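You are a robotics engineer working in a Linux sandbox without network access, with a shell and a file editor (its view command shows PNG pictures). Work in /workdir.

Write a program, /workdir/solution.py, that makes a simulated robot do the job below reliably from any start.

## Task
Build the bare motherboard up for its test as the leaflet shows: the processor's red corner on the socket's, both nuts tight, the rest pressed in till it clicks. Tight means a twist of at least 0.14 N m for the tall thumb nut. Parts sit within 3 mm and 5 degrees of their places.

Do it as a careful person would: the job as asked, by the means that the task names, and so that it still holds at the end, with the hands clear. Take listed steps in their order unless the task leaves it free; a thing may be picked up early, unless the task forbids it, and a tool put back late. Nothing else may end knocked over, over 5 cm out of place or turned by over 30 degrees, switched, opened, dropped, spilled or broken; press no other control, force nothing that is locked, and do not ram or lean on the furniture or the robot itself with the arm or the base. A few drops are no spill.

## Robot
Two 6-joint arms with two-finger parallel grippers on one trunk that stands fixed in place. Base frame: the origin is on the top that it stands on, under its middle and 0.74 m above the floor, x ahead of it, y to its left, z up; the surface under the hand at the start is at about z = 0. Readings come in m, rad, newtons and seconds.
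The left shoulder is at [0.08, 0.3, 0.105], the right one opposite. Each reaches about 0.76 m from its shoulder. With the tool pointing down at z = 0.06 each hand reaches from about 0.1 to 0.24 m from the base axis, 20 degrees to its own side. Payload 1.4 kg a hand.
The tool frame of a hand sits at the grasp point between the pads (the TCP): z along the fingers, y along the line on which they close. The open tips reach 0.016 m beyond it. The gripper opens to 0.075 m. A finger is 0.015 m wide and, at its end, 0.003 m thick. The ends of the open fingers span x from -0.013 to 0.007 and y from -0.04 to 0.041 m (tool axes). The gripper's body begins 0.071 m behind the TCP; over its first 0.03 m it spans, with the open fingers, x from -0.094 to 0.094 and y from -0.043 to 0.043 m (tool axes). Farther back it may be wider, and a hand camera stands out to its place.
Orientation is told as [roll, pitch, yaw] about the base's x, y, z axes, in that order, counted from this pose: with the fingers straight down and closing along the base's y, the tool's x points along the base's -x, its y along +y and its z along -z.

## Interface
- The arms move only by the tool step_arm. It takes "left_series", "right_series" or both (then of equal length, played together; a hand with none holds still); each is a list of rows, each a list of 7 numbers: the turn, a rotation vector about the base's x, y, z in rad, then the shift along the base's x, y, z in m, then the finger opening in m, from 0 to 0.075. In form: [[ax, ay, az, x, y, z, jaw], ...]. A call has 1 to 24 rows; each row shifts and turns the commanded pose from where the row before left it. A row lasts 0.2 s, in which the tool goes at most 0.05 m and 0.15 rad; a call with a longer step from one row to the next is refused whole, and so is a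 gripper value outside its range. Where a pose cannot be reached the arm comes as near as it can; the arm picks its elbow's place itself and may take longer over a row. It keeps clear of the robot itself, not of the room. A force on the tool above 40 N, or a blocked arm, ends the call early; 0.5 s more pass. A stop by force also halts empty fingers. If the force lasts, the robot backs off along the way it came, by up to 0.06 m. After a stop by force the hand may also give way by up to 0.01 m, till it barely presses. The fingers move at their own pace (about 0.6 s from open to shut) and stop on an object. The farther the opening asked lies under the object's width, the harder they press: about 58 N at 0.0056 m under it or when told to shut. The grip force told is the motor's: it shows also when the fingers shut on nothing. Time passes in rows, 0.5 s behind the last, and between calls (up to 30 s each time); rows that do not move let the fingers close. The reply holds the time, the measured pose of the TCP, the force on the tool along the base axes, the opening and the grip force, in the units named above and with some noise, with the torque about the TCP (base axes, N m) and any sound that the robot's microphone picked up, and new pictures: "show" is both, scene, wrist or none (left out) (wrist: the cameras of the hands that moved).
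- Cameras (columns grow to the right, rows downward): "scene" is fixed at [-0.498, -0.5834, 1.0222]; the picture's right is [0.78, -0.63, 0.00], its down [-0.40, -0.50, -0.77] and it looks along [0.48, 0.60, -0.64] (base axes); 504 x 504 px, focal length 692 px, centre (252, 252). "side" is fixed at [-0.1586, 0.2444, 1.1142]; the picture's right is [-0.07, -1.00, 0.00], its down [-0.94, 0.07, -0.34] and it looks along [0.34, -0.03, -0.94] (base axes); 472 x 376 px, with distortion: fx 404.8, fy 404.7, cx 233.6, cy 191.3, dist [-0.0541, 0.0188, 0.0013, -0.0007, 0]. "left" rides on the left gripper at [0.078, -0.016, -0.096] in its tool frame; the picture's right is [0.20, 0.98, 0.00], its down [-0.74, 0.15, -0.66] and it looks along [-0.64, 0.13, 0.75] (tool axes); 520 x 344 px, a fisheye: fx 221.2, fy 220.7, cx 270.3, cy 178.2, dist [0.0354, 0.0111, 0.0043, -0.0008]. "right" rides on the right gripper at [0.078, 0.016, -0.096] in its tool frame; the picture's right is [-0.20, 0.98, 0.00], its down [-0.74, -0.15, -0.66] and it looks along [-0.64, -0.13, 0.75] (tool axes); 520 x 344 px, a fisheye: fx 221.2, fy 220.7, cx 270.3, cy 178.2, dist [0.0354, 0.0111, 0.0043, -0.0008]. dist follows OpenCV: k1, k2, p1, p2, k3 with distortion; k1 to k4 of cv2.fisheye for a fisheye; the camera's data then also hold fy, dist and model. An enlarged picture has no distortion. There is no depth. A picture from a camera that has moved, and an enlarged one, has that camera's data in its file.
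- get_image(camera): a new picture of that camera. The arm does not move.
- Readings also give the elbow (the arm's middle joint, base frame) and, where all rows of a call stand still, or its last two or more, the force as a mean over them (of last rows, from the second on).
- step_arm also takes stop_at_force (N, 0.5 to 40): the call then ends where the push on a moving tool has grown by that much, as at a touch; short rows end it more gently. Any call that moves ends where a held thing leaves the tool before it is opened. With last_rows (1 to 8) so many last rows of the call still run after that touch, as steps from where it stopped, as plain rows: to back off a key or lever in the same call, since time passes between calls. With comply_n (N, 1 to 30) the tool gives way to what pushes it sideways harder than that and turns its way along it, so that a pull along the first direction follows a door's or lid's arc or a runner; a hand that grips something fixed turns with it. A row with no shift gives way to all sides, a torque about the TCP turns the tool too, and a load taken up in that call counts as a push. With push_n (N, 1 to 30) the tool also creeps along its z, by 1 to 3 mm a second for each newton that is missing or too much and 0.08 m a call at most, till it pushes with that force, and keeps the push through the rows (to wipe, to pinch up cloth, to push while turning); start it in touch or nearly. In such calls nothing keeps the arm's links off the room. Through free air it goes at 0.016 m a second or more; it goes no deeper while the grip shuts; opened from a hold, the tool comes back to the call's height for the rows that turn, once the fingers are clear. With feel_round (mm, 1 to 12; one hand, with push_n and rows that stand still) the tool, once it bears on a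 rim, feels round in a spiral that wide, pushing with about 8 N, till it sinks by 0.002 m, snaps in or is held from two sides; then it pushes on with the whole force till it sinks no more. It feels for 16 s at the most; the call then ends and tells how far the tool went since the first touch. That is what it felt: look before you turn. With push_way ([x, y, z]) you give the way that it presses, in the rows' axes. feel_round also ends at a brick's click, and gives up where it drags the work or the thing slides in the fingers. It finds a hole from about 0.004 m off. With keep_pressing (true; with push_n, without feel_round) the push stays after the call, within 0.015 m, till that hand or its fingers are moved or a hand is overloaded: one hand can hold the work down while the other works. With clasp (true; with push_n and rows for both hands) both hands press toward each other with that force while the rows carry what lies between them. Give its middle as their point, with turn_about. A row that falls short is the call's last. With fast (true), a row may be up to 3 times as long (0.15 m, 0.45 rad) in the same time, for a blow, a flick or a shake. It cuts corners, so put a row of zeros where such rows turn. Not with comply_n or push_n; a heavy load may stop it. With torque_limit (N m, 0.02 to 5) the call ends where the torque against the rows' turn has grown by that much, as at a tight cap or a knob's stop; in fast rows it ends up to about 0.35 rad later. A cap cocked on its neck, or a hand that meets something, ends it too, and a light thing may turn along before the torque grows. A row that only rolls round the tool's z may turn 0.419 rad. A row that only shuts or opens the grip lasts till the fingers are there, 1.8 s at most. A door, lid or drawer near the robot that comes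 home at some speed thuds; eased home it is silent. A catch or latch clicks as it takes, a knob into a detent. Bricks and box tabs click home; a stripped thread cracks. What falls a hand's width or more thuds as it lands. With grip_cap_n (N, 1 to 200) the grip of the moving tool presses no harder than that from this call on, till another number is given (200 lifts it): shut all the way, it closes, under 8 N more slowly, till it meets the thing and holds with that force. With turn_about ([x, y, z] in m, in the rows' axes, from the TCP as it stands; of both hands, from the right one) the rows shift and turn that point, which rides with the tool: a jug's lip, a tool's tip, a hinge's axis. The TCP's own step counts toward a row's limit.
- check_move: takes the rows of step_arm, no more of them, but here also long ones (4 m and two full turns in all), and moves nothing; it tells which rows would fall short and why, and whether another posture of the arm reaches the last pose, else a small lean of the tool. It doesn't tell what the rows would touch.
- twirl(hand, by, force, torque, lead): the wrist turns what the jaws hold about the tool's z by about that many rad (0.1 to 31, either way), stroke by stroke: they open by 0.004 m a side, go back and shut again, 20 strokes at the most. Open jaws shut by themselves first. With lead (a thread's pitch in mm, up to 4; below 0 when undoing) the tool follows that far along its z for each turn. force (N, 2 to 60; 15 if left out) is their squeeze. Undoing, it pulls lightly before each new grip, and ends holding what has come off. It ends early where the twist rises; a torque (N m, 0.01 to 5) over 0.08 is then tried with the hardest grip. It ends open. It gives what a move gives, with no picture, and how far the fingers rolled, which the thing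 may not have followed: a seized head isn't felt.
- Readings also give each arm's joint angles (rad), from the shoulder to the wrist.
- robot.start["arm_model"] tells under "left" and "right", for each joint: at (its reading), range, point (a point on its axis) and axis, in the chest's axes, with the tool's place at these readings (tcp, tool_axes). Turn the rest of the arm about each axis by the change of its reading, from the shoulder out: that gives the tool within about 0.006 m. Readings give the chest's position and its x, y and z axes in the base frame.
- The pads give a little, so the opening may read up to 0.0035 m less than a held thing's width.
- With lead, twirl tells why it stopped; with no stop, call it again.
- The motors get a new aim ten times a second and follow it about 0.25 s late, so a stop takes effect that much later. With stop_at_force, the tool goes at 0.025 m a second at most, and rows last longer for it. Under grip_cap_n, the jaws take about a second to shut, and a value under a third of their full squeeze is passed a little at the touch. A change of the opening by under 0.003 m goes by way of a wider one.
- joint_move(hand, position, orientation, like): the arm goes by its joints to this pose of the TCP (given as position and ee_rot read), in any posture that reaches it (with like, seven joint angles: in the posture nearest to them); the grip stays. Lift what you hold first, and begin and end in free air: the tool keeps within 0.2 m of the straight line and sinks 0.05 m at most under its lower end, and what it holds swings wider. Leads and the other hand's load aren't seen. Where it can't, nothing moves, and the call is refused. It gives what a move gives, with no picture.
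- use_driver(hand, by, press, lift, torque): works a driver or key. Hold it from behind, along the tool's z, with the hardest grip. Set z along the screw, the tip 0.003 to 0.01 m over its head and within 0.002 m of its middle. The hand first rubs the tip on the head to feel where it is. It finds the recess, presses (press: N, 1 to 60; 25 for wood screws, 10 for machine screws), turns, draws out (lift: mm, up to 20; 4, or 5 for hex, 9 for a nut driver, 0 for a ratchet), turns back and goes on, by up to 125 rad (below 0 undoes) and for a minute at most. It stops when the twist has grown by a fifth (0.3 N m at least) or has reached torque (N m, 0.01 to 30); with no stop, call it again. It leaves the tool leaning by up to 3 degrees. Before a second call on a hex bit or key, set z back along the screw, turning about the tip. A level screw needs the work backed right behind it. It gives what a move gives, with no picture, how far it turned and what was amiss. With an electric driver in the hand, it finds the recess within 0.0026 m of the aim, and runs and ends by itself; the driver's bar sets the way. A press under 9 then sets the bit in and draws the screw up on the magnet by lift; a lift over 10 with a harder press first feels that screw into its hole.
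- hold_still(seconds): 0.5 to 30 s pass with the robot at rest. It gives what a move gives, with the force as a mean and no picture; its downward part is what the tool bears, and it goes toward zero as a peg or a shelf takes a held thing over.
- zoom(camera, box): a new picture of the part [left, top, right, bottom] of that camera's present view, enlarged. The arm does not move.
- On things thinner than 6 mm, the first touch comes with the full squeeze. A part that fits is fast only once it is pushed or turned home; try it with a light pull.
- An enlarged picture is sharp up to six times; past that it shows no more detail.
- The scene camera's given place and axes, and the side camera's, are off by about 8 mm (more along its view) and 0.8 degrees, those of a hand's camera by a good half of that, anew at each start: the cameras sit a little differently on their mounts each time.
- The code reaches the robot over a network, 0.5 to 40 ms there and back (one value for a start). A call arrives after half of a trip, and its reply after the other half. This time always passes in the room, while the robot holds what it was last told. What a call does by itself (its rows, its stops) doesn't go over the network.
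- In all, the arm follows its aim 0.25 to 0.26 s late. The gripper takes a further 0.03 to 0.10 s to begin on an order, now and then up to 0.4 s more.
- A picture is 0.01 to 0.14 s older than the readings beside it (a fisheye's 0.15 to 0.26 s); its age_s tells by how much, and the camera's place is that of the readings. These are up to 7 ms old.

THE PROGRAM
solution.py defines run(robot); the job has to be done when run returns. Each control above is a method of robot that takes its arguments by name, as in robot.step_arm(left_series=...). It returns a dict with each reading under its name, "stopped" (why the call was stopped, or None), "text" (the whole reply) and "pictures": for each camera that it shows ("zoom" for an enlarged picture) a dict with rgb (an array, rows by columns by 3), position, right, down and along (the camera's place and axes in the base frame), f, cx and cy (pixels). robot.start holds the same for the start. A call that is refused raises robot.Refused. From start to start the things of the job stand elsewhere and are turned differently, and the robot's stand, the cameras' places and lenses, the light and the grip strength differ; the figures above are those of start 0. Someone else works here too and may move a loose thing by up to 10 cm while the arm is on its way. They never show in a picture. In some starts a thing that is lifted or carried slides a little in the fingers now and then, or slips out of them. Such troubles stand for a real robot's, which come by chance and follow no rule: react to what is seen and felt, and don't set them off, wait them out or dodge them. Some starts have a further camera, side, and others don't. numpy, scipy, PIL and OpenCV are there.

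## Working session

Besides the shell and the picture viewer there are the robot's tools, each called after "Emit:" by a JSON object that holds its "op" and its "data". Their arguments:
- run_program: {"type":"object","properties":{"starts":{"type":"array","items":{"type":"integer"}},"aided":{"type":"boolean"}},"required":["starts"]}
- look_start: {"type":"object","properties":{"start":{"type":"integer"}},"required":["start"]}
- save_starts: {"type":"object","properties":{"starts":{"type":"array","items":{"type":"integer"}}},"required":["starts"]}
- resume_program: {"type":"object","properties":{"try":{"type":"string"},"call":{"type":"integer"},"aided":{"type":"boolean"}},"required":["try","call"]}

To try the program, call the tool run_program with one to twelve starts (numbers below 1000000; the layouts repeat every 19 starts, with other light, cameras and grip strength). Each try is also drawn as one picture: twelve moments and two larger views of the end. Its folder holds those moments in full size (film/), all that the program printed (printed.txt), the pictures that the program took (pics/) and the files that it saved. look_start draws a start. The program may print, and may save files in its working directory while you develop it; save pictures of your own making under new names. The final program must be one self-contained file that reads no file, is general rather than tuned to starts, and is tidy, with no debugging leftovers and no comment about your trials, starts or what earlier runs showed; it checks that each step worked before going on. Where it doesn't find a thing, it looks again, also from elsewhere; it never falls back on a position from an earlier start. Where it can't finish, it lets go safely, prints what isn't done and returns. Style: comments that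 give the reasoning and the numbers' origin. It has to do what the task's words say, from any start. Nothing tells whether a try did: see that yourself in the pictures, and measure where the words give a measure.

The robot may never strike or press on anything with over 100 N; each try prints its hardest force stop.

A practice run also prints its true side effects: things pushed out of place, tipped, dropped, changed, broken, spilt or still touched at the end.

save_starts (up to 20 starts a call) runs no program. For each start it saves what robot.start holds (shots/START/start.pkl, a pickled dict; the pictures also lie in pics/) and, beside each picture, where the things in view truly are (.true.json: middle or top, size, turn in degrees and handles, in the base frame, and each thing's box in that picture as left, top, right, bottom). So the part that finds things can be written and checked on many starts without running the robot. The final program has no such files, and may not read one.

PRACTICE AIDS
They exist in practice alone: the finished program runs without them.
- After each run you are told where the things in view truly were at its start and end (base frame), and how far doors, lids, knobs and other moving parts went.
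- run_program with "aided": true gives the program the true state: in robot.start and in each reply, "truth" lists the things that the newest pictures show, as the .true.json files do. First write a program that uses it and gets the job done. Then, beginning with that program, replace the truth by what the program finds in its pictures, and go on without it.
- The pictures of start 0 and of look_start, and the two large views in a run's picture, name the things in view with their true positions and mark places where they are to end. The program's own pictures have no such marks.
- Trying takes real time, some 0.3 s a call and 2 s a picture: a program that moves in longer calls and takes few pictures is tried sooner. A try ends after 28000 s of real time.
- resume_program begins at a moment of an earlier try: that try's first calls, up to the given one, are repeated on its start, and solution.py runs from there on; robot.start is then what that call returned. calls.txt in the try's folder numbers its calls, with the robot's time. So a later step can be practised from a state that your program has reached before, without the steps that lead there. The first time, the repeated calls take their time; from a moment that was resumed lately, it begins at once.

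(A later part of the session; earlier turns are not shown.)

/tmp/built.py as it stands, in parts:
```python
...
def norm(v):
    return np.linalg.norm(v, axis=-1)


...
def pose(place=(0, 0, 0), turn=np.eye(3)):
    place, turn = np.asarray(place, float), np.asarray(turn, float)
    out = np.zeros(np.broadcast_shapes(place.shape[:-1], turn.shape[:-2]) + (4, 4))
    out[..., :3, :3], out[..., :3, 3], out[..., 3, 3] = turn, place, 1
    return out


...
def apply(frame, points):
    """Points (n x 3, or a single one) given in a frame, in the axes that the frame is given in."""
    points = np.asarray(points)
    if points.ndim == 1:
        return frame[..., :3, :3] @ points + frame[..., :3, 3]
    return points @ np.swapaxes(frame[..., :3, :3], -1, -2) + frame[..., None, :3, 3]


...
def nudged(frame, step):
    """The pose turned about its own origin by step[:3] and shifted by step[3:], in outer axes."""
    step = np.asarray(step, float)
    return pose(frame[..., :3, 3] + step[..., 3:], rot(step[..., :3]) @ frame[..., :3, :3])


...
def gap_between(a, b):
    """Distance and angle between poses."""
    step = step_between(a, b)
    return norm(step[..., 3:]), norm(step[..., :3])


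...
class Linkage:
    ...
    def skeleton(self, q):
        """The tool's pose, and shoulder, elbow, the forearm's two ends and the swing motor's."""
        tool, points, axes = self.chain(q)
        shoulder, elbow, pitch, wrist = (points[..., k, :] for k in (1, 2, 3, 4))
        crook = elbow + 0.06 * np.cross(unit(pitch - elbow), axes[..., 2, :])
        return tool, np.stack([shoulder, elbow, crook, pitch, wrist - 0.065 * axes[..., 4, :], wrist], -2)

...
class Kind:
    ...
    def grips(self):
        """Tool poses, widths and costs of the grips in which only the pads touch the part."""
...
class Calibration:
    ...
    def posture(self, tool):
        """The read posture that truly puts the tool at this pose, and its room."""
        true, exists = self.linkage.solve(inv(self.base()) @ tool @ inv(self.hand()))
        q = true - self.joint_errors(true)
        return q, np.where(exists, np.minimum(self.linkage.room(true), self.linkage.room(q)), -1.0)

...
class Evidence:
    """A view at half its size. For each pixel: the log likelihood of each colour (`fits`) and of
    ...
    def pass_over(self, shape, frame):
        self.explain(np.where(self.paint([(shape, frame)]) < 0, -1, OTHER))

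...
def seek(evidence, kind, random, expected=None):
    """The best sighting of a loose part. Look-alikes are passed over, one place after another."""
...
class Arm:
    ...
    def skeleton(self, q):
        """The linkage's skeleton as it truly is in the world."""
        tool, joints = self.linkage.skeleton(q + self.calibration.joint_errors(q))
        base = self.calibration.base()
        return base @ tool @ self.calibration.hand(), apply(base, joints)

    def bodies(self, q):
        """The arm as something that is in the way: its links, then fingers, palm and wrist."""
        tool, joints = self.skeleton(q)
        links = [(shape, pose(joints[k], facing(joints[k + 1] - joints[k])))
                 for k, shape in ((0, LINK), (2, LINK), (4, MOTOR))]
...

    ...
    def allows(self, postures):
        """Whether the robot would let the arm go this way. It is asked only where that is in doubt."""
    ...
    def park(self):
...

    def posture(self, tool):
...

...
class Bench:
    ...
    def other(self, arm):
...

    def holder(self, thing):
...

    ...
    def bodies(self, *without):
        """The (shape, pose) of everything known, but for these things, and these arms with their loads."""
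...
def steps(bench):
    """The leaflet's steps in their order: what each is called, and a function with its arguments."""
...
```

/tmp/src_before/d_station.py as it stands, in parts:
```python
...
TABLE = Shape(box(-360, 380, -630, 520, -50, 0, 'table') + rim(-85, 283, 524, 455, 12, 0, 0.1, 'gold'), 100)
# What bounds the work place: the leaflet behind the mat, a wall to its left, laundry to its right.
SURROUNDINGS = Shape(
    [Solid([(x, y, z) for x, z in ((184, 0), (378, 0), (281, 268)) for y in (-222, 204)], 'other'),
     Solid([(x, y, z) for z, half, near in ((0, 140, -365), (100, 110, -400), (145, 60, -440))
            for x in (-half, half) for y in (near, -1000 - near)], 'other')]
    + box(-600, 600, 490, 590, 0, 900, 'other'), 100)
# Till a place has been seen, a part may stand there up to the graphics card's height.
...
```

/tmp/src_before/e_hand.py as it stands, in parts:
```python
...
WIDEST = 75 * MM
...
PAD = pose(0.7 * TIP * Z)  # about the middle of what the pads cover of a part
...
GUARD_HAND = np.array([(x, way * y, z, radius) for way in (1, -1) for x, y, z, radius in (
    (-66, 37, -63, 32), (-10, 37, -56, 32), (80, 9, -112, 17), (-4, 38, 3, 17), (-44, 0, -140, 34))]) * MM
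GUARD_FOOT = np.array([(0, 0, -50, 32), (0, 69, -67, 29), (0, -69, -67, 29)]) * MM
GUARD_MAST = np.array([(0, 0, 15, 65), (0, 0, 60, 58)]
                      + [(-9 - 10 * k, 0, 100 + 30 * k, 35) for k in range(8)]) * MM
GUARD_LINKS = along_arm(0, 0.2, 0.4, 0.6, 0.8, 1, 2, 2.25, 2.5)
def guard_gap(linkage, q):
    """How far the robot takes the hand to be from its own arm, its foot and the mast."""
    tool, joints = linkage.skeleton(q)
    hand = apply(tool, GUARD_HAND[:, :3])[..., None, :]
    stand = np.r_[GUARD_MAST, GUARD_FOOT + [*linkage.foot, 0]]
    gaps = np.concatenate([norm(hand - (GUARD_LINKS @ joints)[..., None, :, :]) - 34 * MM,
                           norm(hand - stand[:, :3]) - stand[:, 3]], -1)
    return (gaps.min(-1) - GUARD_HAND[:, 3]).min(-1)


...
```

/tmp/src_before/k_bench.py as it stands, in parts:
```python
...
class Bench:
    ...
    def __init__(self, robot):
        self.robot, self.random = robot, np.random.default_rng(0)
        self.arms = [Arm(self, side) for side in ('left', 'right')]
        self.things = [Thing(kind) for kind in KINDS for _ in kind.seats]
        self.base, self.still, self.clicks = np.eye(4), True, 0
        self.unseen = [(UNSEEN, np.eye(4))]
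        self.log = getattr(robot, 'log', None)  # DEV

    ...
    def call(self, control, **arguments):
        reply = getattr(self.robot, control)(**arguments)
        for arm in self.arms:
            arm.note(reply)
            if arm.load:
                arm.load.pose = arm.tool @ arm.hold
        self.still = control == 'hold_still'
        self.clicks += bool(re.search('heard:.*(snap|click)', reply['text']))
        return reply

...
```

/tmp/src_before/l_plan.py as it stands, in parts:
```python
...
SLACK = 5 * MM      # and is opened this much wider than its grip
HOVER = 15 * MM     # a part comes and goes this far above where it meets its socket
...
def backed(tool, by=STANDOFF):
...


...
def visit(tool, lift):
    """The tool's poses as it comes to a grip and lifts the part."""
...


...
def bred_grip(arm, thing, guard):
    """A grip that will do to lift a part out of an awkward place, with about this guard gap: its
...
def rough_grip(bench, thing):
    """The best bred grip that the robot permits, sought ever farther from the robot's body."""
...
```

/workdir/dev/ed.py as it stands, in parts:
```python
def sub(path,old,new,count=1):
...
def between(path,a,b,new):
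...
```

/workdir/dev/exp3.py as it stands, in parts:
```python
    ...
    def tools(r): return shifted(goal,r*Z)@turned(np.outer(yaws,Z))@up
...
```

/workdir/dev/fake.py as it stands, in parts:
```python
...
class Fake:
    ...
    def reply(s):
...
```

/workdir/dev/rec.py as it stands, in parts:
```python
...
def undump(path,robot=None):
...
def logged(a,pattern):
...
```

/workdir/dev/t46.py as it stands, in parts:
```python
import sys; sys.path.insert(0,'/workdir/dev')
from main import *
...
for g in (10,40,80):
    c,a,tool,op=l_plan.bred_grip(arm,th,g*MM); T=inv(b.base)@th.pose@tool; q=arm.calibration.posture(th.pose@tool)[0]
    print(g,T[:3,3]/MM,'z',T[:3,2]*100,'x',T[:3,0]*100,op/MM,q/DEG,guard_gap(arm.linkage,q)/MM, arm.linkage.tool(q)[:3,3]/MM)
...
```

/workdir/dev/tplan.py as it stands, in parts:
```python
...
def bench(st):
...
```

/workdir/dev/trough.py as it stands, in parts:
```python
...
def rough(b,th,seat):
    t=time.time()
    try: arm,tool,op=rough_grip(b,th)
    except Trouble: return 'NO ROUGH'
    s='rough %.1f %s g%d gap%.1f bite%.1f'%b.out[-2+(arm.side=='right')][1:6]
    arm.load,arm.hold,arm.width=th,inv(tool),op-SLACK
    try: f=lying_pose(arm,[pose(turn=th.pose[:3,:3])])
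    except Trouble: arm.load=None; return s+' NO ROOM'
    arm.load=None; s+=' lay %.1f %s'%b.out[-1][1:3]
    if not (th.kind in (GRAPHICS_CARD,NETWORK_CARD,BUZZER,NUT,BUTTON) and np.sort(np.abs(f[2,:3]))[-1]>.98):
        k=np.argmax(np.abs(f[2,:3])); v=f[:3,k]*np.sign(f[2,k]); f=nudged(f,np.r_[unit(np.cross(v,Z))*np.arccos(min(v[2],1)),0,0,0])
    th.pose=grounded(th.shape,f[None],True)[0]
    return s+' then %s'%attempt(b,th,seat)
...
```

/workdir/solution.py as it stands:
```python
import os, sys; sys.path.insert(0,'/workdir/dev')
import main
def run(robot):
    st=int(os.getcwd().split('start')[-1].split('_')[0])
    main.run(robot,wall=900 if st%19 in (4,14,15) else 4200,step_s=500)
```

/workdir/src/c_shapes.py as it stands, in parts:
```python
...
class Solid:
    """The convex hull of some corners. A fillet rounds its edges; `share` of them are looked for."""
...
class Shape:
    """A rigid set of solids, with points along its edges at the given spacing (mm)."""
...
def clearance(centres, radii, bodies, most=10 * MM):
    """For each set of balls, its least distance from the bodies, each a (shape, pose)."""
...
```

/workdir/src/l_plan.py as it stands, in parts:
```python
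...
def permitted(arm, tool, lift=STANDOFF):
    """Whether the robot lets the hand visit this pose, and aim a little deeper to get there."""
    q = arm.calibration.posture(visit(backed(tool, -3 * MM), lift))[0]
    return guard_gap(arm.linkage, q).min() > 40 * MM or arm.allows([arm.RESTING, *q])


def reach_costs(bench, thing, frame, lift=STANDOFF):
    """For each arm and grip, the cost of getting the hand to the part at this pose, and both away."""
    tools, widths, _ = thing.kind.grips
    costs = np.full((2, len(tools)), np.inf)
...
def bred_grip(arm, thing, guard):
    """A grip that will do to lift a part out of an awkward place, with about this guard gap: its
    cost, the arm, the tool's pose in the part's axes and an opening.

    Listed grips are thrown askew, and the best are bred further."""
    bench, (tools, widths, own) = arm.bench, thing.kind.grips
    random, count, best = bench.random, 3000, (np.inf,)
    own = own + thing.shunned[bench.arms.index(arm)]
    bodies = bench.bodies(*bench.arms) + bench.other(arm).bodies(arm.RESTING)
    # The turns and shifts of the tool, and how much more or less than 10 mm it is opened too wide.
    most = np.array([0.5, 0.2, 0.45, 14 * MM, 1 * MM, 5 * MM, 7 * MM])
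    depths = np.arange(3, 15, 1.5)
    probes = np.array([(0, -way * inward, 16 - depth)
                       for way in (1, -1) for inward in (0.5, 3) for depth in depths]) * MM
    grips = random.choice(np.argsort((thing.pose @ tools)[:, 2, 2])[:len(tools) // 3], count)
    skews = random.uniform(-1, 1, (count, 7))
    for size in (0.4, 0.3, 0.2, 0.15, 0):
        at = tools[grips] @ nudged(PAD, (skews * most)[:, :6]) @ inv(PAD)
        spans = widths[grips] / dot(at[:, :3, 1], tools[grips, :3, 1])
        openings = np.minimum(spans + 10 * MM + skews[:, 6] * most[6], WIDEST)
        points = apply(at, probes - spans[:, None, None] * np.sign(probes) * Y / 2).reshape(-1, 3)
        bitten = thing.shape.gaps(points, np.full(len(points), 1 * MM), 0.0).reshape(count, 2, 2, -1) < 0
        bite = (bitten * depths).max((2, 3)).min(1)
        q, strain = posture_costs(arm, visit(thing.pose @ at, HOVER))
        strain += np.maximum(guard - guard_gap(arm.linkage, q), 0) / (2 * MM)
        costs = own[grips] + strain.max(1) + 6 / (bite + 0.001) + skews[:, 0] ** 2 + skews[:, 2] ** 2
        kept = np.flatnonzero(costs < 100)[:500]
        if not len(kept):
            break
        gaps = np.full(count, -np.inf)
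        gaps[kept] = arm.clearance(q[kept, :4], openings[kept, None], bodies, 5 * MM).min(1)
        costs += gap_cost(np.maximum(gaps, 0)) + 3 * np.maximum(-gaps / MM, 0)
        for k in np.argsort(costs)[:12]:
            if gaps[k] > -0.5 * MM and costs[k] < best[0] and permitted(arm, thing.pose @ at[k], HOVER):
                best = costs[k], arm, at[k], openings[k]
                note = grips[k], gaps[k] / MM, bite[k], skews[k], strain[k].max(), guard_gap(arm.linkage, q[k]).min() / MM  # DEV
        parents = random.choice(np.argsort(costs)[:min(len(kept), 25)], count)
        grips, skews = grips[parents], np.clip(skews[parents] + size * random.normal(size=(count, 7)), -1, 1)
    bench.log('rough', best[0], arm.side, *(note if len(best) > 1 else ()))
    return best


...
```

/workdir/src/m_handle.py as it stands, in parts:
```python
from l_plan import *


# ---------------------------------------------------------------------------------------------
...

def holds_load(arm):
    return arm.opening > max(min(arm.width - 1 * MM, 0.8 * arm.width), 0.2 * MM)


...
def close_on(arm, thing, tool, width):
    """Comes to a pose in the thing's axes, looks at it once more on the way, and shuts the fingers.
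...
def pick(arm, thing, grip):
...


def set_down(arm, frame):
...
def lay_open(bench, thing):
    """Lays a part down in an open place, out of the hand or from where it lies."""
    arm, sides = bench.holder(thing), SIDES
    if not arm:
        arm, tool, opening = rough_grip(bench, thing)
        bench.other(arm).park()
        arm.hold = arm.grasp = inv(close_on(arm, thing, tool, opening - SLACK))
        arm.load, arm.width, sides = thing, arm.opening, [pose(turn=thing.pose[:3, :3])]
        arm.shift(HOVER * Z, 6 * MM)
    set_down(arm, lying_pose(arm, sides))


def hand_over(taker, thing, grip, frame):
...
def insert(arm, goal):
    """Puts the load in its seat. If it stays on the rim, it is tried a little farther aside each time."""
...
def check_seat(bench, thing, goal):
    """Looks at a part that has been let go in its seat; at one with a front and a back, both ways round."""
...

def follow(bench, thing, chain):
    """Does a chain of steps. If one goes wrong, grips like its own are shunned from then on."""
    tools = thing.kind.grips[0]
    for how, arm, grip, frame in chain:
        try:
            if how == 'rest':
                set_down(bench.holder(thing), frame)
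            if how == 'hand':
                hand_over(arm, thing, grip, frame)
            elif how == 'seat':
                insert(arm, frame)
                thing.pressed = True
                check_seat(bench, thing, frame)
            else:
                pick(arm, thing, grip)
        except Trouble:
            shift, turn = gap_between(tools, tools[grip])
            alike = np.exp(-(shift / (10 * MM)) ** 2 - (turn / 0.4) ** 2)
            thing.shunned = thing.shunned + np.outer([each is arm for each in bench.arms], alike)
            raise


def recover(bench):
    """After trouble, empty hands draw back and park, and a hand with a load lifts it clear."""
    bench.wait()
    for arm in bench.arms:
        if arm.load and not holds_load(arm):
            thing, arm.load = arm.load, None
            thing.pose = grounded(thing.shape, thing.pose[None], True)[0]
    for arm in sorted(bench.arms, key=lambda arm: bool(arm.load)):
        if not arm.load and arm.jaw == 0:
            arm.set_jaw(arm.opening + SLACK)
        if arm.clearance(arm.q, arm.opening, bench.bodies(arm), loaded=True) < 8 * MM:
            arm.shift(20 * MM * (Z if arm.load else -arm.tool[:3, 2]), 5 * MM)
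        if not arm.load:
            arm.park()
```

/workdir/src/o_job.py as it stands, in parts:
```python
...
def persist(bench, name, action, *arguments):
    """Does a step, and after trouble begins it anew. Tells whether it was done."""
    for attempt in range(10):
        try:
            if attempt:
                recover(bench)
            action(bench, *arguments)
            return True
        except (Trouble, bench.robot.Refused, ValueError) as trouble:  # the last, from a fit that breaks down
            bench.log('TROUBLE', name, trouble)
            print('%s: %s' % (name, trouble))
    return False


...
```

```bash
cd /workdir; cat > /tmp/e.py <<'E'
import sys; sys.path.insert(0,'/workdir/dev')
from ed import *
sub('src/e_hand.py',"GUARD_FOOT = np.array([(0, 0, -50, 32), (0, 69, -67, 29), (0, -69, -67, 29)]) * MM",
"GUARD_FOOT = np.array([(0, 0, 0, 34), (0, 0, -50, 32), (0, 69, -67, 29), (0, -69, -67, 29)]) * MM")
sub('src/e_hand.py',"from its own arm, its foot and the mast.","from its own arm, the arms' feet and the mast.")
sub('src/e_hand.py',"    stand = np.r_[GUARD_MAST, GUARD_FOOT + [*linkage.foot, 0]]\n",
"    foot = GUARD_FOOT + [*linkage.foot, 0]\n    stand = np.r_[GUARD_MAST, foot, foot * [1, -1, 1, 1]]\n")
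sub('src/l_plan.py','''    """Whether the robot lets the hand visit this pose, and aim a little deeper to get there."""
    q = arm.calibration.posture(visit(backed(tool, -3 * MM), lift))[0]
    return guard_gap(arm.linkage, q).min() > 40 * MM or arm.allows([arm.RESTING, *q])
''','''    """Whether the robot lets the hand visit this pose, and aim a little deeper to get there.
    Where that is in doubt, it is asked with the other arm out of the way."""
    q = arm.calibration.posture(visit(backed(tool, -3 * MM), lift))[0]
    if guard_gap(arm.linkage, q).min() > 40 * MM:
        return True
    arm.bench.other(arm).park()
    return arm.allows([arm.RESTING, *q])
''')
sub('src/l_plan.py',"""    cost, the arm, the tool's pose in the part's axes and an opening.
""","""    cost, the arm, the tool's pose in the part's axes before and after shutting, and an opening.
""")
sub('src/l_plan.py',"""    most = np.array([0.5, 0.2, 0.45, 14 * MM, 1 * MM, 5 * MM, 7 * MM])
""","""    # Off centre, the fingers shove the part as they shut, so that shift is mostly kept small.
    most, powers = np.array([0.5, 0.2, 0.45, 14 * MM, 10 * MM, 5 * MM, 7 * MM]), (1, 1, 1, 1, 3, 1, 1)
""")
sub('src/l_plan.py',"""        at = tools[grips] @ nudged(PAD, (skews * most)[:, :6]) @ inv(PAD)
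        spans = widths[grips] / dot(at[:, :3, 1], tools[grips, :3, 1])
        openings = np.minimum(spans + 10 * MM + skews[:, 6] * most[6], WIDEST)
        points = apply(at, probes""","""        steps = skews ** powers * most
        shut = tools[grips] @ nudged(PAD, steps[:, :6] * [1, 1, 1, 1, 0, 1]) @ inv(PAD)
        at = shut @ pose(steps[:, 4:5] * Y)
        spans = widths[grips] / dot(at[:, :3, 1], tools[grips, :3, 1])
        openings = np.minimum(spans + 10 * MM + 2 * np.abs(steps[:, 4]) + steps[:, 6], WIDEST)
        points = apply(shut, probes""")
sub('src/l_plan.py',"6 / (bite + 0.001) + skews[:, 0] ** 2 + skews[:, 2] ** 2","6 / (bite + 0.001) + (skews[:, :5:2] ** 2).sum(1)")
sub('src/l_plan.py',"best = costs[k], arm, at[k], openings[k]","best = costs[k], arm, at[k], shut[k], openings[k]")
sub('src/m_handle.py',"""        arm, tool, opening = rough_grip(bench, thing)
        bench.other(arm).park()
        arm.hold = arm.grasp = inv(close_on(arm, thing, tool, opening - SLACK))
""","""        arm, tool, shut, opening = rough_grip(bench, thing)
        bench.other(arm).park()
        with shunned_on_trouble(arm, thing, shut):
            arm.hold = arm.grasp = inv(shut) @ tool @ inv(close_on(arm, thing, tool, opening - SLACK))
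""")
between('src/m_handle.py','def follow(bench','def recover(','''def follow(bench, thing, chain):
    for how, arm, grip, frame in chain:
        with shunned_on_trouble(arm, thing, thing.kind.grips[0][grip]):
            if how == 'rest':
                set_down(bench.holder(thing), frame)
            if how == 'hand':
                hand_over(arm, thing, grip, frame)
            elif how == 'seat':
                insert(arm, frame)
                thing.pressed = True
                check_seat(bench, thing, frame)
            else:
                pick(arm, thing, grip)


''')
sub('src/m_handle.py','def holds_load(arm):','''@contextmanager
def shunned_on_trouble(arm, thing, tool):
    """If something goes wrong with a grip, this arm's grips like it cost more from then on."""
    try:
        yield
    except Trouble:
        shift, turn = gap_between(thing.kind.grips[0], tool)
        alike = np.exp(-(shift / (10 * MM)) ** 2 - (turn / 0.4) ** 2)
        thing.shunned = thing.shunned + np.outer([each is arm for each in arm.bench.arms], alike / alike.max())
        raise


def holds_load(arm):''')
sub('src/m_handle.py','from l_plan import *\n','from l_plan import *\nfrom contextlib import contextmanager\n')
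sub('src/d_station.py',"""laundry to its right.
SURROUNDINGS = Shape(
    [Solid([(x, y, z) for x, z in ((184, 0), (378, 0), (281, 268)) for y in (-222, 204)], 'other'),
""","""laundry to its right.
# The leaflet's lower margin is blank, so parts stand out against it.
SURROUNDINGS = Shape(
    [Solid([(x, y, z) for x, z in ((184, 0), (378, 0), (281, 268)) for y in (-222, 204)], 'other'),
     Solid([(x, y, z) for x, z in ((183, 0), (200, 0), (191, 22)) for y in (-222, 204)], 'table'),
""")
E
cat dev/ed.py; python3 /tmp/e.py; grep -n "def follow" -B3 -A18 src/m_handle.py; sed -i 's/c,a,tool,op=/c,a,tool,_,op=/' dev/t46.py; sed -i 's/arm,tool,op=rough_grip/arm,_,tool,op=rough_grip/' dev/trough.py dev/exp8.py; python3 dev/t46.py
cat > dev/t35b.py <<'E'
import sys; sys.path.insert(0,'/workdir/dev')
from main import *
b=undump('/workdir/runs/022_start35/ck_4_215.pkl'); rng=np.random.default_rng(0)
V={int(l.split()[-1][1:]):v for l,v,t in logged('22_35','^#[0-9]{2,3} .*survey')}
for a,z in ((21,39),(40,60)):
    E=[Evidence(V[k]) for k in range(a,z+1)]
    for t in b.things:
        if t.kind is not BUTTON and t.pose is not None:
            for e in E: e.pass_over(t.shape,t.pose)
    for _ in range(3):
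        t0=time.time(); s=seek(E,BUTTON,rng); print(s.quality,s.merit,s.pose[:3,3]/MM,s.pose[2,:3],time.time()-t0)
E
python3 dev/t35b.py
```

```text
def sub(path,old,new,count=1):
    path='/workdir/'+path; s=open(path).read(); assert old in s,(path,old); open(path,'w').write(s.replace(old,new,count))
def between(path,a,b,new):
    path='/workdir/'+path; s=open(path).read(); i=s.index(a); j=s.index(b,i) if b else len(s); open(path,'w').write(s[:i]+new+s[j:])
247-    raise Trouble('no grip takes it to its seat')
248-
249-
250:def follow(bench, thing, chain):
251-    for how, arm, grip, frame in chain:
252-        with shunned_on_trouble(arm, thing, thing.kind.grips[0][grip]):
253-            if how == 'rest':
254-                set_down(bench.holder(thing), frame)
255-            if how == 'hand':
256-                hand_over(arm, thing, grip, frame)
257-            elif how == 'seat':
258-                insert(arm, frame)
259-                thing.pressed = True
260-                check_seat(bench, thing, frame)
261-            else:
262-                pick(arm, thing, grip)
263-
264-
265-def recover(bench):
266-    """After trouble, empty hands draw back and park, and a hand with a load lifts it clear."""
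267-    bench.wait()
268-    for arm in bench.arms:
fan base [ 138.3 -369.2    0.6] [[ 0.3 -1.  -0. ]
 [ 1.   0.3  0. ]
 [-0.  -0.   1. ]] foot [  59.9 -300.   105. ] [25.  25.   7.5]
rough 8.933492717629187 right 305 1.827262336011474 6.0 [ 0.1  0.6 -0.5 -0.2  1.   1.   0.9] 5.278550053996547 3.955519031434398
10 [ 142.7 -392.4   20.1] z [  3.6  35.8 -93.3] x [ 1.5 93.3 35.8] 75.0 [-70.   -1.2 124.3  74.2  -9.2  14.1] 9.387590419505969 [ 134.1 -395.1   18.1]
rough 23.96414810780269 right 307 1.5713929809489158 9.0 [ 0.1  0.6 -0.5 -0.2  1.   0.4  0.2] 20.719640222916492 3.3870658346663687
40 [ 142.8 -392.1   19.6] z [  3.6  36.4 -93.1] x [ 3.  93.1 36.5] 75.0 [-70.2  -0.9 124.3  74.2  -9.3  14.8] 8.961259269439438 [ 134.2 -394.6   17.6]
rough 44.42507438786745 right 285 1.3185429669920825 9.0 [ 0.1 -0.6 -0.5 -1.   1.  -0.6 -0.8] 41.033201303050355 2.996878010350489
80 [ 142.9 -390.8   21.5] z [  5.9  38.7 -92. ] x [ 0.6 92.2 38.8] 75.0 [-71.1  -0.1 124.   74.9 -10.7  12.4] 8.48522832770637 [ 134.3 -393.4   19.3]
[-148.   -88.    14.3  -74.2  -80.2 -118. ] [173.  118.  161.2 101.8  80.2 118. ]
0.8378897030304132 0.3127837657842181 [160.2  23.8  13. ] [ 0. -0.  1.] 4.212610721588135
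0.842994521066995 0.30930765931479554 [160.   23.8  13.3] [-0.  0.  1.] 4.072255373001099
0.837402964005614 0.30799384254673273 [160.7  23.8  12.1] [-0.  0.  1.] 4.387947082519531
0.8585941732221349 0.3817327654719687 [161.3  23.6  12.5] [-0.  0.  1.] 2.168390989303589
0.8556111283574825 0.3792300700754694 [161.3  23.6  12.5] [-0.  0.  1.] 2.1296510696411133
0.8562841661476344 0.37825279538745044 [161.3  23.6  12.5] [-0.  0.  1.] 2.076611042022705
```

```bash
cd /workdir; cat >> dev/t46.py <<'E'
def why(T,op):
    q,room=arm.calibration.posture(visit(T,HOVER))
    tool,joints=arm.linkage.skeleton(q); hand=apply(tool,GUARD_HAND[:,:3])[...,None,:]
    foot=GUARD_FOOT+[*arm.linkage.foot,0]
    g=np.concatenate([norm(hand-(GUARD_LINKS@joints)[...,None,:,:])-.034,norm(hand-foot[:,:3])-foot[:,3]],-1)-GUARD_HAND[:,3:]
    print('room',room.min()*100,'guard by hand ball',g.min((0,2))/MM,'by body',g.min((0,1))/MM)
    print('   clear',[round(float(arm.clearance(q[:4],op,[x],.02).min()/MM),1) for x in b.bodies(*b.arms)[:8]+[(th.shape,th.pose)]])
T=th.pose@tool
for a in (0,.2,.4,-.2): why(T@nudged(PAD,np.array([0,a,0,0,0,0]))@inv(PAD),op)
E
python3 dev/t46.py | tail -8; sed -n 10,47p src/f_parts.py
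```

```text
room 31.91324148665251 guard by hand ball [ 95.2  63.2  22.   69.7 102.1  57.2   9.8   8.9   3.  102.1] by body [ 23.9   8.9  25.3  59.3 104.2 152.9 198.  153.3 121.9  39.   60.  125.8   3. ]
   clear [20.0, 20.0, 20.0, 2.3, 2.0, 20.0, 20.0, 1.3, 1.9]
room 24.622141235082506 guard by hand ball [ 98.8  65.8  29.5  69.5 107.5  62.5  15.   18.8   3.4 107.5] by body [ 42.8  18.8  24.2  52.6  92.9 139.5 185.2 141.3 112.   60.   60.6 125.8   3.4]
   clear [20.0, 20.0, 20.0, -2.3, -4.8, 20.0, 20.0, 3.1, 1.9]
room 16.09941164742621 guard by hand ball [101.5  68.7  33.   69.3 110.9  64.9  20.3  25.5   3.7 110.9] by body [ 63.1  32.6  25.5  47.3  81.1 124.5 169.7 127.1 101.   81.6  60.7 125.3   3.7]
   clear [20.0, 20.0, 20.0, -22.4, -7.1, 20.0, 20.0, 1.8, 1.9]
room 37.493044870582914 guard by hand ball [91.5 61.1 20.  69.6 91.6 51.6  4.8  4.5  2.4 91.6] by body [  8.7   4.5  26.3  67.1 114.8 164.8 209.  163.4 125.6  20.7  55.9 108.9   2.4]
   clear [20.0, 20.0, 20.0, 3.2, 7.5, 20.0, 20.0, -10.9, 1.9]
    """Grips on two opposite faces of a box (mm): from all round the closing axis, at its middle
    and near its ends, with the fingertips each of these depths in. A round part has several spins.

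    Each grip is a tool pose in the part's axes, a width and a cost, which grows as the pads cover
    less of the faces."""
    middle, half = (np.add(high, low) / 2) * MM, (np.subtract(high, low) / 2) * MM
    length = np.eye(3)[np.argmax(half * (1 - axis))]
    ends = (0, 1, -1) if half @ length > 20 * MM else (0,)
    pad = np.array(list(itertools.product(np.arange(-6, 7), [0], np.arange(0.25, 16, 0.5)))) * MM
    for angle, end, depth in itertools.product(np.arange(24) * 15 * DEG, ends, depths):
        way = rot(axis * angle) @ length
        aim = end * length * (half @ length - 9 * MM)
        entry = np.min((half + aim * np.sign(way)) / np.maximum(np.abs(way), 1e-9))
        place = aim + way * (depth * MM - entry - TIP)
        for y in (axis, -axis):
            tool = pose(place, np.c_[np.cross(y, way), y, way])
            area = 0.5 * (np.abs(apply(tool, pad)) < half).all(1).sum()
            if area > 8 and end * (way @ length) < 0.8:
                for spin in np.arange(spins) * np.pi / spins:
                    yield (turned(Z * spin) @ shifted(tool, middle), 2 * half @ axis,
                           cost + 4 / np.sqrt(area))


class Kind:
    """A sort of part. `turns` is how many turns about z leave it looking the same, `entry` how far
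    above its seat (mm) it first meets its socket or studs, `drop` how far above it may be let go,
    `stands` whether it stands firmly on the table and `clicks` whether it latches in its seat.
    `holders` are its places on the mat."""

    def __init__(self, name, solids, pinches, seats, entry, turns=2, drop=0, stands=False, clicks=True,
                 holders=()):
        self.name, self.shape, self.pinches = name, Shape(solids, 0.6), pinches
        self.seats, self.entry, self.drop = pose(np.array(seats) * MM), entry * MM, drop * MM
        self.stands, self.clicks = stands, clicks
        self.turns = turned(np.outer(np.arange(turns) * 2 * np.pi / turns, Z))
        self.holders = np.array(holders) * MM

    @cached_property
```

```bash
cd /workdir; sed -n 125,185p src/l_plan.py; cat dev/build.py
```

```text
    fall = np.maximum((ground(hand) + HAND_RADII + 0.5 * MM - hand[..., 2]).max(1), 0)
    frames = shifted(frames, fall[:, None] * Z)
    q, strain = posture_costs(arm, visit(frames @ inv(arm.hold), STANDOFF))
    height = apply(frames, thing.shape.middle)[:, 2] - ground(places)
    costs = (3 * strain.max(1) + fall / (2 * MM) + height / (8 * MM) - 2 * thing.kind.stands * frames[:, 2, 2]
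             + ((norm(places - foot) - 0.26) / 0.12) ** 2 + 10 * gap_cost(room_around(bench, thing, frames) - 5 * MM))
    bodies = [body for body in bench.bodies(arm) if body[0] not in (MAT, TABLE)]
    for k in np.argsort(costs)[:np.isfinite(costs).sum()]:
        if arm.clearance(q[k], arm.width + SLACK, bodies, 8 * MM, True).min() >= 8 * MM:
            bench.log('lay', costs[k], frames[k, :3, 3] / MM, fall[k] / MM)
            return frames[k]
    raise Trouble('there is no room to put it down')


def bred_grip(arm, thing, guard):
    """A grip that will do to lift a part out of an awkward place, with about this guard gap: its
    cost, the arm, the tool's pose in the part's axes before and after shutting, and an opening.

    Listed grips are thrown askew, and the best are bred further."""
    bench, (tools, widths, own) = arm.bench, thing.kind.grips
    random, count, best = bench.random, 3000, (np.inf,)
    own = own + thing.shunned[bench.arms.index(arm)]
    bodies = bench.bodies(*bench.arms) + bench.other(arm).bodies(arm.RESTING)
    # The turns and shifts of the tool, and how much more or less than 10 mm it is opened too wide.
    # Off centre, the fingers shove the part as they shut, so that shift is mostly kept small.
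    most, powers = np.array([0.5, 0.2, 0.45, 14 * MM, 10 * MM, 5 * MM, 7 * MM]), (1, 1, 1, 1, 3, 1, 1)
    depths = np.arange(3, 15, 1.5)
    probes = np.array([(0, -way * inward, 16 - depth)
                       for way in (1, -1) for inward in (0.5, 3) for depth in depths]) * MM
    grips = random.choice(np.argsort((thing.pose @ tools)[:, 2, 2])[:len(tools) // 3], count)
    skews = random.uniform(-1, 1, (count, 7))
    for size in (0.4, 0.3, 0.2, 0.15, 0):
        steps = skews ** powers * most
        shut = tools[grips] @ nudged(PAD, steps[:, :6] * [1, 1, 1, 1, 0, 1]) @ inv(PAD)
        at = shut @ pose(steps[:, 4:5] * Y)
        spans = widths[grips] / dot(at[:, :3, 1], tools[grips, :3, 1])
        openings = np.minimum(spans + 10 * MM + 2 * np.abs(steps[:, 4]) + steps[:, 6], WIDEST)
        points = apply(shut, probes - spans[:, None, None] * np.sign(probes) * Y / 2).reshape(-1, 3)
        bitten = thing.shape.gaps(points, np.full(len(points), 1 * MM), 0.0).reshape(count, 2, 2, -1) < 0
        bite = (bitten * depths).max((2, 3)).min(1)
        q, strain = posture_costs(arm, visit(thing.pose @ at, HOVER))
        strain += np.maximum(guard - guard_gap(arm.linkage, q), 0) / (2 * MM)
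        costs = own[grips] + strain.max(1) + 6 / (bite + 0.001) + (skews[:, :5:2] ** 2).sum(1)
        kept = np.flatnonzero(costs < 100)[:500]
        if not len(kept):
            break
        gaps = np.full(count, -np.inf)
        gaps[kept] = arm.clearance(q[kept, :4], openings[kept, None], bodies, 5 * MM).min(1)
        costs += gap_cost(np.maximum(gaps, 0)) + 3 * np.maximum(-gaps / MM, 0)
        for k in np.argsort(costs)[:12]:
            if gaps[k] > -0.5 * MM and costs[k] < best[0] and permitted(arm, thing.pose @ at[k], HOVER):
                best = costs[k], arm, at[k], shut[k], openings[k]
                note = grips[k], gaps[k] / MM, bite[k], skews[k], strain[k].max(), guard_gap(arm.linkage, q[k]).min() / MM  # DEV
        parents = random.choice(np.argsort(costs)[:min(len(kept), 25)], count)
        grips, skews = grips[parents], np.clip(skews[parents] + size * random.normal(size=(count, 7)), -1, 1)
    bench.log('rough', best[0], arm.side, *(note if len(best) > 1 else ()))
    return best


def rough_grip(bench, thing):
    """The best bred grip that the robot permits, sought ever farther from the robot's body."""
"""concatenates src/*.py into one file"""
import glob,re,sys,ast
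DOC='''"""Builds up the bare motherboard for its test, as the leaflet shows.

The arms' readings are off by more than the parts' fits allow, so each arm is first calibrated
against the board with its own camera. The hands' cameras then survey the table, and each part is
found by its colours and measured by fitting the edges of its shape to close pictures. A planner
picks the grips, with a change of hands or a rest on the table where a part lies badly. Every step
is checked: a grip by the opening and a picture, a latch by its click, a seat by pictures, a nut by
its twist. After trouble the part is looked for again, and its step is begun anew."""

import itertools
import re
from collections import namedtuple
from functools import cached_property, lru_cache

import cv2
import numpy as np
from scipy.spatial import ConvexHull
from scipy.spatial.transform import Rotation
'''
parts=[]
for f in sorted(glob.glob('/workdir/src/[a-z]_*.py')):
    out=[]
    for l in open(f).read().split('\n'):
        if re.match(r'(import|from) ',l): continue
        m=re.match(r'(\s*).*# DEV: (.*)$',l)
        if m: out.append(m[1]+m[2]); continue
        if l.endswith('# DEV') or re.match(r'\s*(self\.|arm\.)?(bench|self)\.log\(',l): continue
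        out.append(l)
    parts.append('\n'.join(out).strip('\n'))
text=DOC+'\n'+'\n\n\n'.join(parts)+'\n'
ast.parse(text); assert not re.search(r'(?<!np)\.log\b|DEV',text)
open(sys.argv[1] if len(sys.argv)>1 else '/workdir/solution.py','w').write(text); print(text.count('\n'),'lines')
```

```bash
cd /workdir; cat > /tmp/e.py <<'E'
import sys; sys.path.insert(0,'/workdir/dev')
from ed import *
sub('dev/build.py',"from collections import namedtuple\n","from collections import namedtuple\nfrom contextlib import contextmanager\n")
sub('src/k_bench.py',"self.base, self.still, self.clicks = np.eye(4), True, 0","self.base, self.still, self.clicks, self.time = np.eye(4), True, 0, 0.0")
sub('src/k_bench.py',"        self.still = control == 'hold_still'\n","        self.time, self.still = reply['time_s'], control == 'hold_still'\n")
sub('src/o_job.py','''    """Does a step, and after trouble begins it anew. Tells whether it was done."""
    for attempt in range(10):
''','''    """Does a step, and after trouble begins it anew: up to ten times, within a quarter of an hour.
    Tells whether it was done."""
    begun = bench.time
    for attempt in range(10):
        if bench.time > begun + 15 * 60:
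            break
''')
E
python3 /tmp/e.py; python3 - <<'E'
import glob,os,re
for d in sorted(glob.glob('/workdir/runs/0[12]*')):
    c=glob.glob(d+'/ck_*.pkl'); f=d+'/log.txt'
    if c and os.path.exists(f):
        L=open(f).read().strip().split('\n'); m=[l for l in L if l.startswith('#')][-1].split()
        print(d.split('/')[-1],m[:4],'wall %.0f'%((os.path.getmtime(f)-min(map(os.path.getmtime,c)))/60),end=' | ')
E
```

```text
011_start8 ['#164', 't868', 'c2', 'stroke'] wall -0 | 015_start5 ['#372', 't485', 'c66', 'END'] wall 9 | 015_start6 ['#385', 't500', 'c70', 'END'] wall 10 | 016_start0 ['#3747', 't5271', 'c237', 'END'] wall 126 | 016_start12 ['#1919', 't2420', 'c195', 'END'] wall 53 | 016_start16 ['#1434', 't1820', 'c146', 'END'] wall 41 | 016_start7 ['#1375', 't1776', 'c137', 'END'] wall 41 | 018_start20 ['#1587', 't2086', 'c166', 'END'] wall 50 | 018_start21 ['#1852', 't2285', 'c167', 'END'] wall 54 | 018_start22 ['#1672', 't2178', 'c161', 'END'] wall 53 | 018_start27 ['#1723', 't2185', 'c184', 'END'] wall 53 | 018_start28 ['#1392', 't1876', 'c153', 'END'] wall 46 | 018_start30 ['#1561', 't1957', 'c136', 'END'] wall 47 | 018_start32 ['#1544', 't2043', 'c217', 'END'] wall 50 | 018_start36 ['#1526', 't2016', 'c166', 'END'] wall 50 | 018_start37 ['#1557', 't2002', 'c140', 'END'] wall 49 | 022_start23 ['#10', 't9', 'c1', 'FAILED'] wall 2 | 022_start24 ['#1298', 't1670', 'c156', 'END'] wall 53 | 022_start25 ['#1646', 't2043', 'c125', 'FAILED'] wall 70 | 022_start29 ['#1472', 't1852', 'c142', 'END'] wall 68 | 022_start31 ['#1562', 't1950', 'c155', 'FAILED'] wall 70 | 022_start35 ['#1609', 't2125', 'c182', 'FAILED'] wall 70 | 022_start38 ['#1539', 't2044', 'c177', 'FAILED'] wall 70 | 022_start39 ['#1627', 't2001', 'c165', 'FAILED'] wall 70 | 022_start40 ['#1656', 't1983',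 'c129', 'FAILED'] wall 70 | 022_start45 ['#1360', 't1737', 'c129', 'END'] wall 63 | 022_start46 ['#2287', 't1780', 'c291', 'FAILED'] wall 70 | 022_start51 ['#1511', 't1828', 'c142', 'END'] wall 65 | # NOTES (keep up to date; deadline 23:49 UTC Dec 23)
```

```bash
cd /workdir; (timeout 170 python3 dev/trough.py 1:start 8:fan 13:fan > /tmp/a.txt 2>&1 &  timeout 170 python3 dev/trough.py 1:fan 3:cooler 16:start > /tmp/b.txt 2>&1; wait); cat /tmp/a.txt /tmp/b.txt
cat > dev/t39.py <<'E'
import sys; sys.path.insert(0,'/workdir/dev')
from main import *
import l_plan
b=undump('/workdir/runs/022_start39/ck_19_1547.pkl'); th=[t for t in b.things if t.kind is BUTTON][0]
for l,v,t in logged('22_39','inspect start'): F=t[1]; break
th.pose=F; l_plan.permitted=lambda *a:True
for _ in range(2):
  for arm in b.arms: l_plan.bred_grip(arm,th,10*MM)
E
python3 dev/t39.py
```

```text
1 start 14.3hh
8 fan 3.3
13 fan rough 2.5 right g173 gap2.8 bite6.0 lay 0.4 [  27.9 -222.7   12.2] then 1.5
1 fan rough 2.9 right g291 gap1.6 bite9.0 lay 0.9 [  -4.2 -269.2   18.8] then 1.6
3 coole 2.4
16 start 1.8
rough 3.193076372206003 left 126 4.5184520930051795 10.5 [-0.7  0.7  0.8 -0.3  0.1 -0.1  1. ] 0.7817326637075155 14.201465742542593
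rough 3.4835675632333483 right 122 3.065386405677418 12.0 [-0.9  0.2  0.8 -0.5  0.1  0.7 -0.1] 0.7725724361251153 12.889985783455868
rough 3.246692991597521 left 130 5.0 7.5 [-0.7 -0.4  0.4 -0.2  0.1 -0.7  0.9] 1.078583556820787 11.062730955507485
rough 3.422018233481342 right 126 2.4531925968783543 13.5 [-0.9 -0.2  0.7 -0.4 -0.1  0.9 -0.1] 0.7405269724931167 14.10223233389743
```

```bash
cd /workdir; cat > /tmp/e.py <<'E'
import sys; sys.path.insert(0,'/workdir/dev')
from ed import *
sub('src/o_job.py',"print('%s: %s' % (name, trouble))","print('At %.0f s, %s: %s' % (bench.time, name, trouble))")
E
python3 /tmp/e.py; cp solution.py dev/stub.py; python3 dev/build.py && python3 dev/lint.py solution.py; cp solution.py dev/build_023.py; cp -r src dev/src_023; python3 -c "
import solution; print('ok')"; df -h /workdir | tail -1; du -sh runs
```

```text
2526 lines
long lines []
ok
/dev/vda        252G   12G   70G  14% /
9.2G	runs
```

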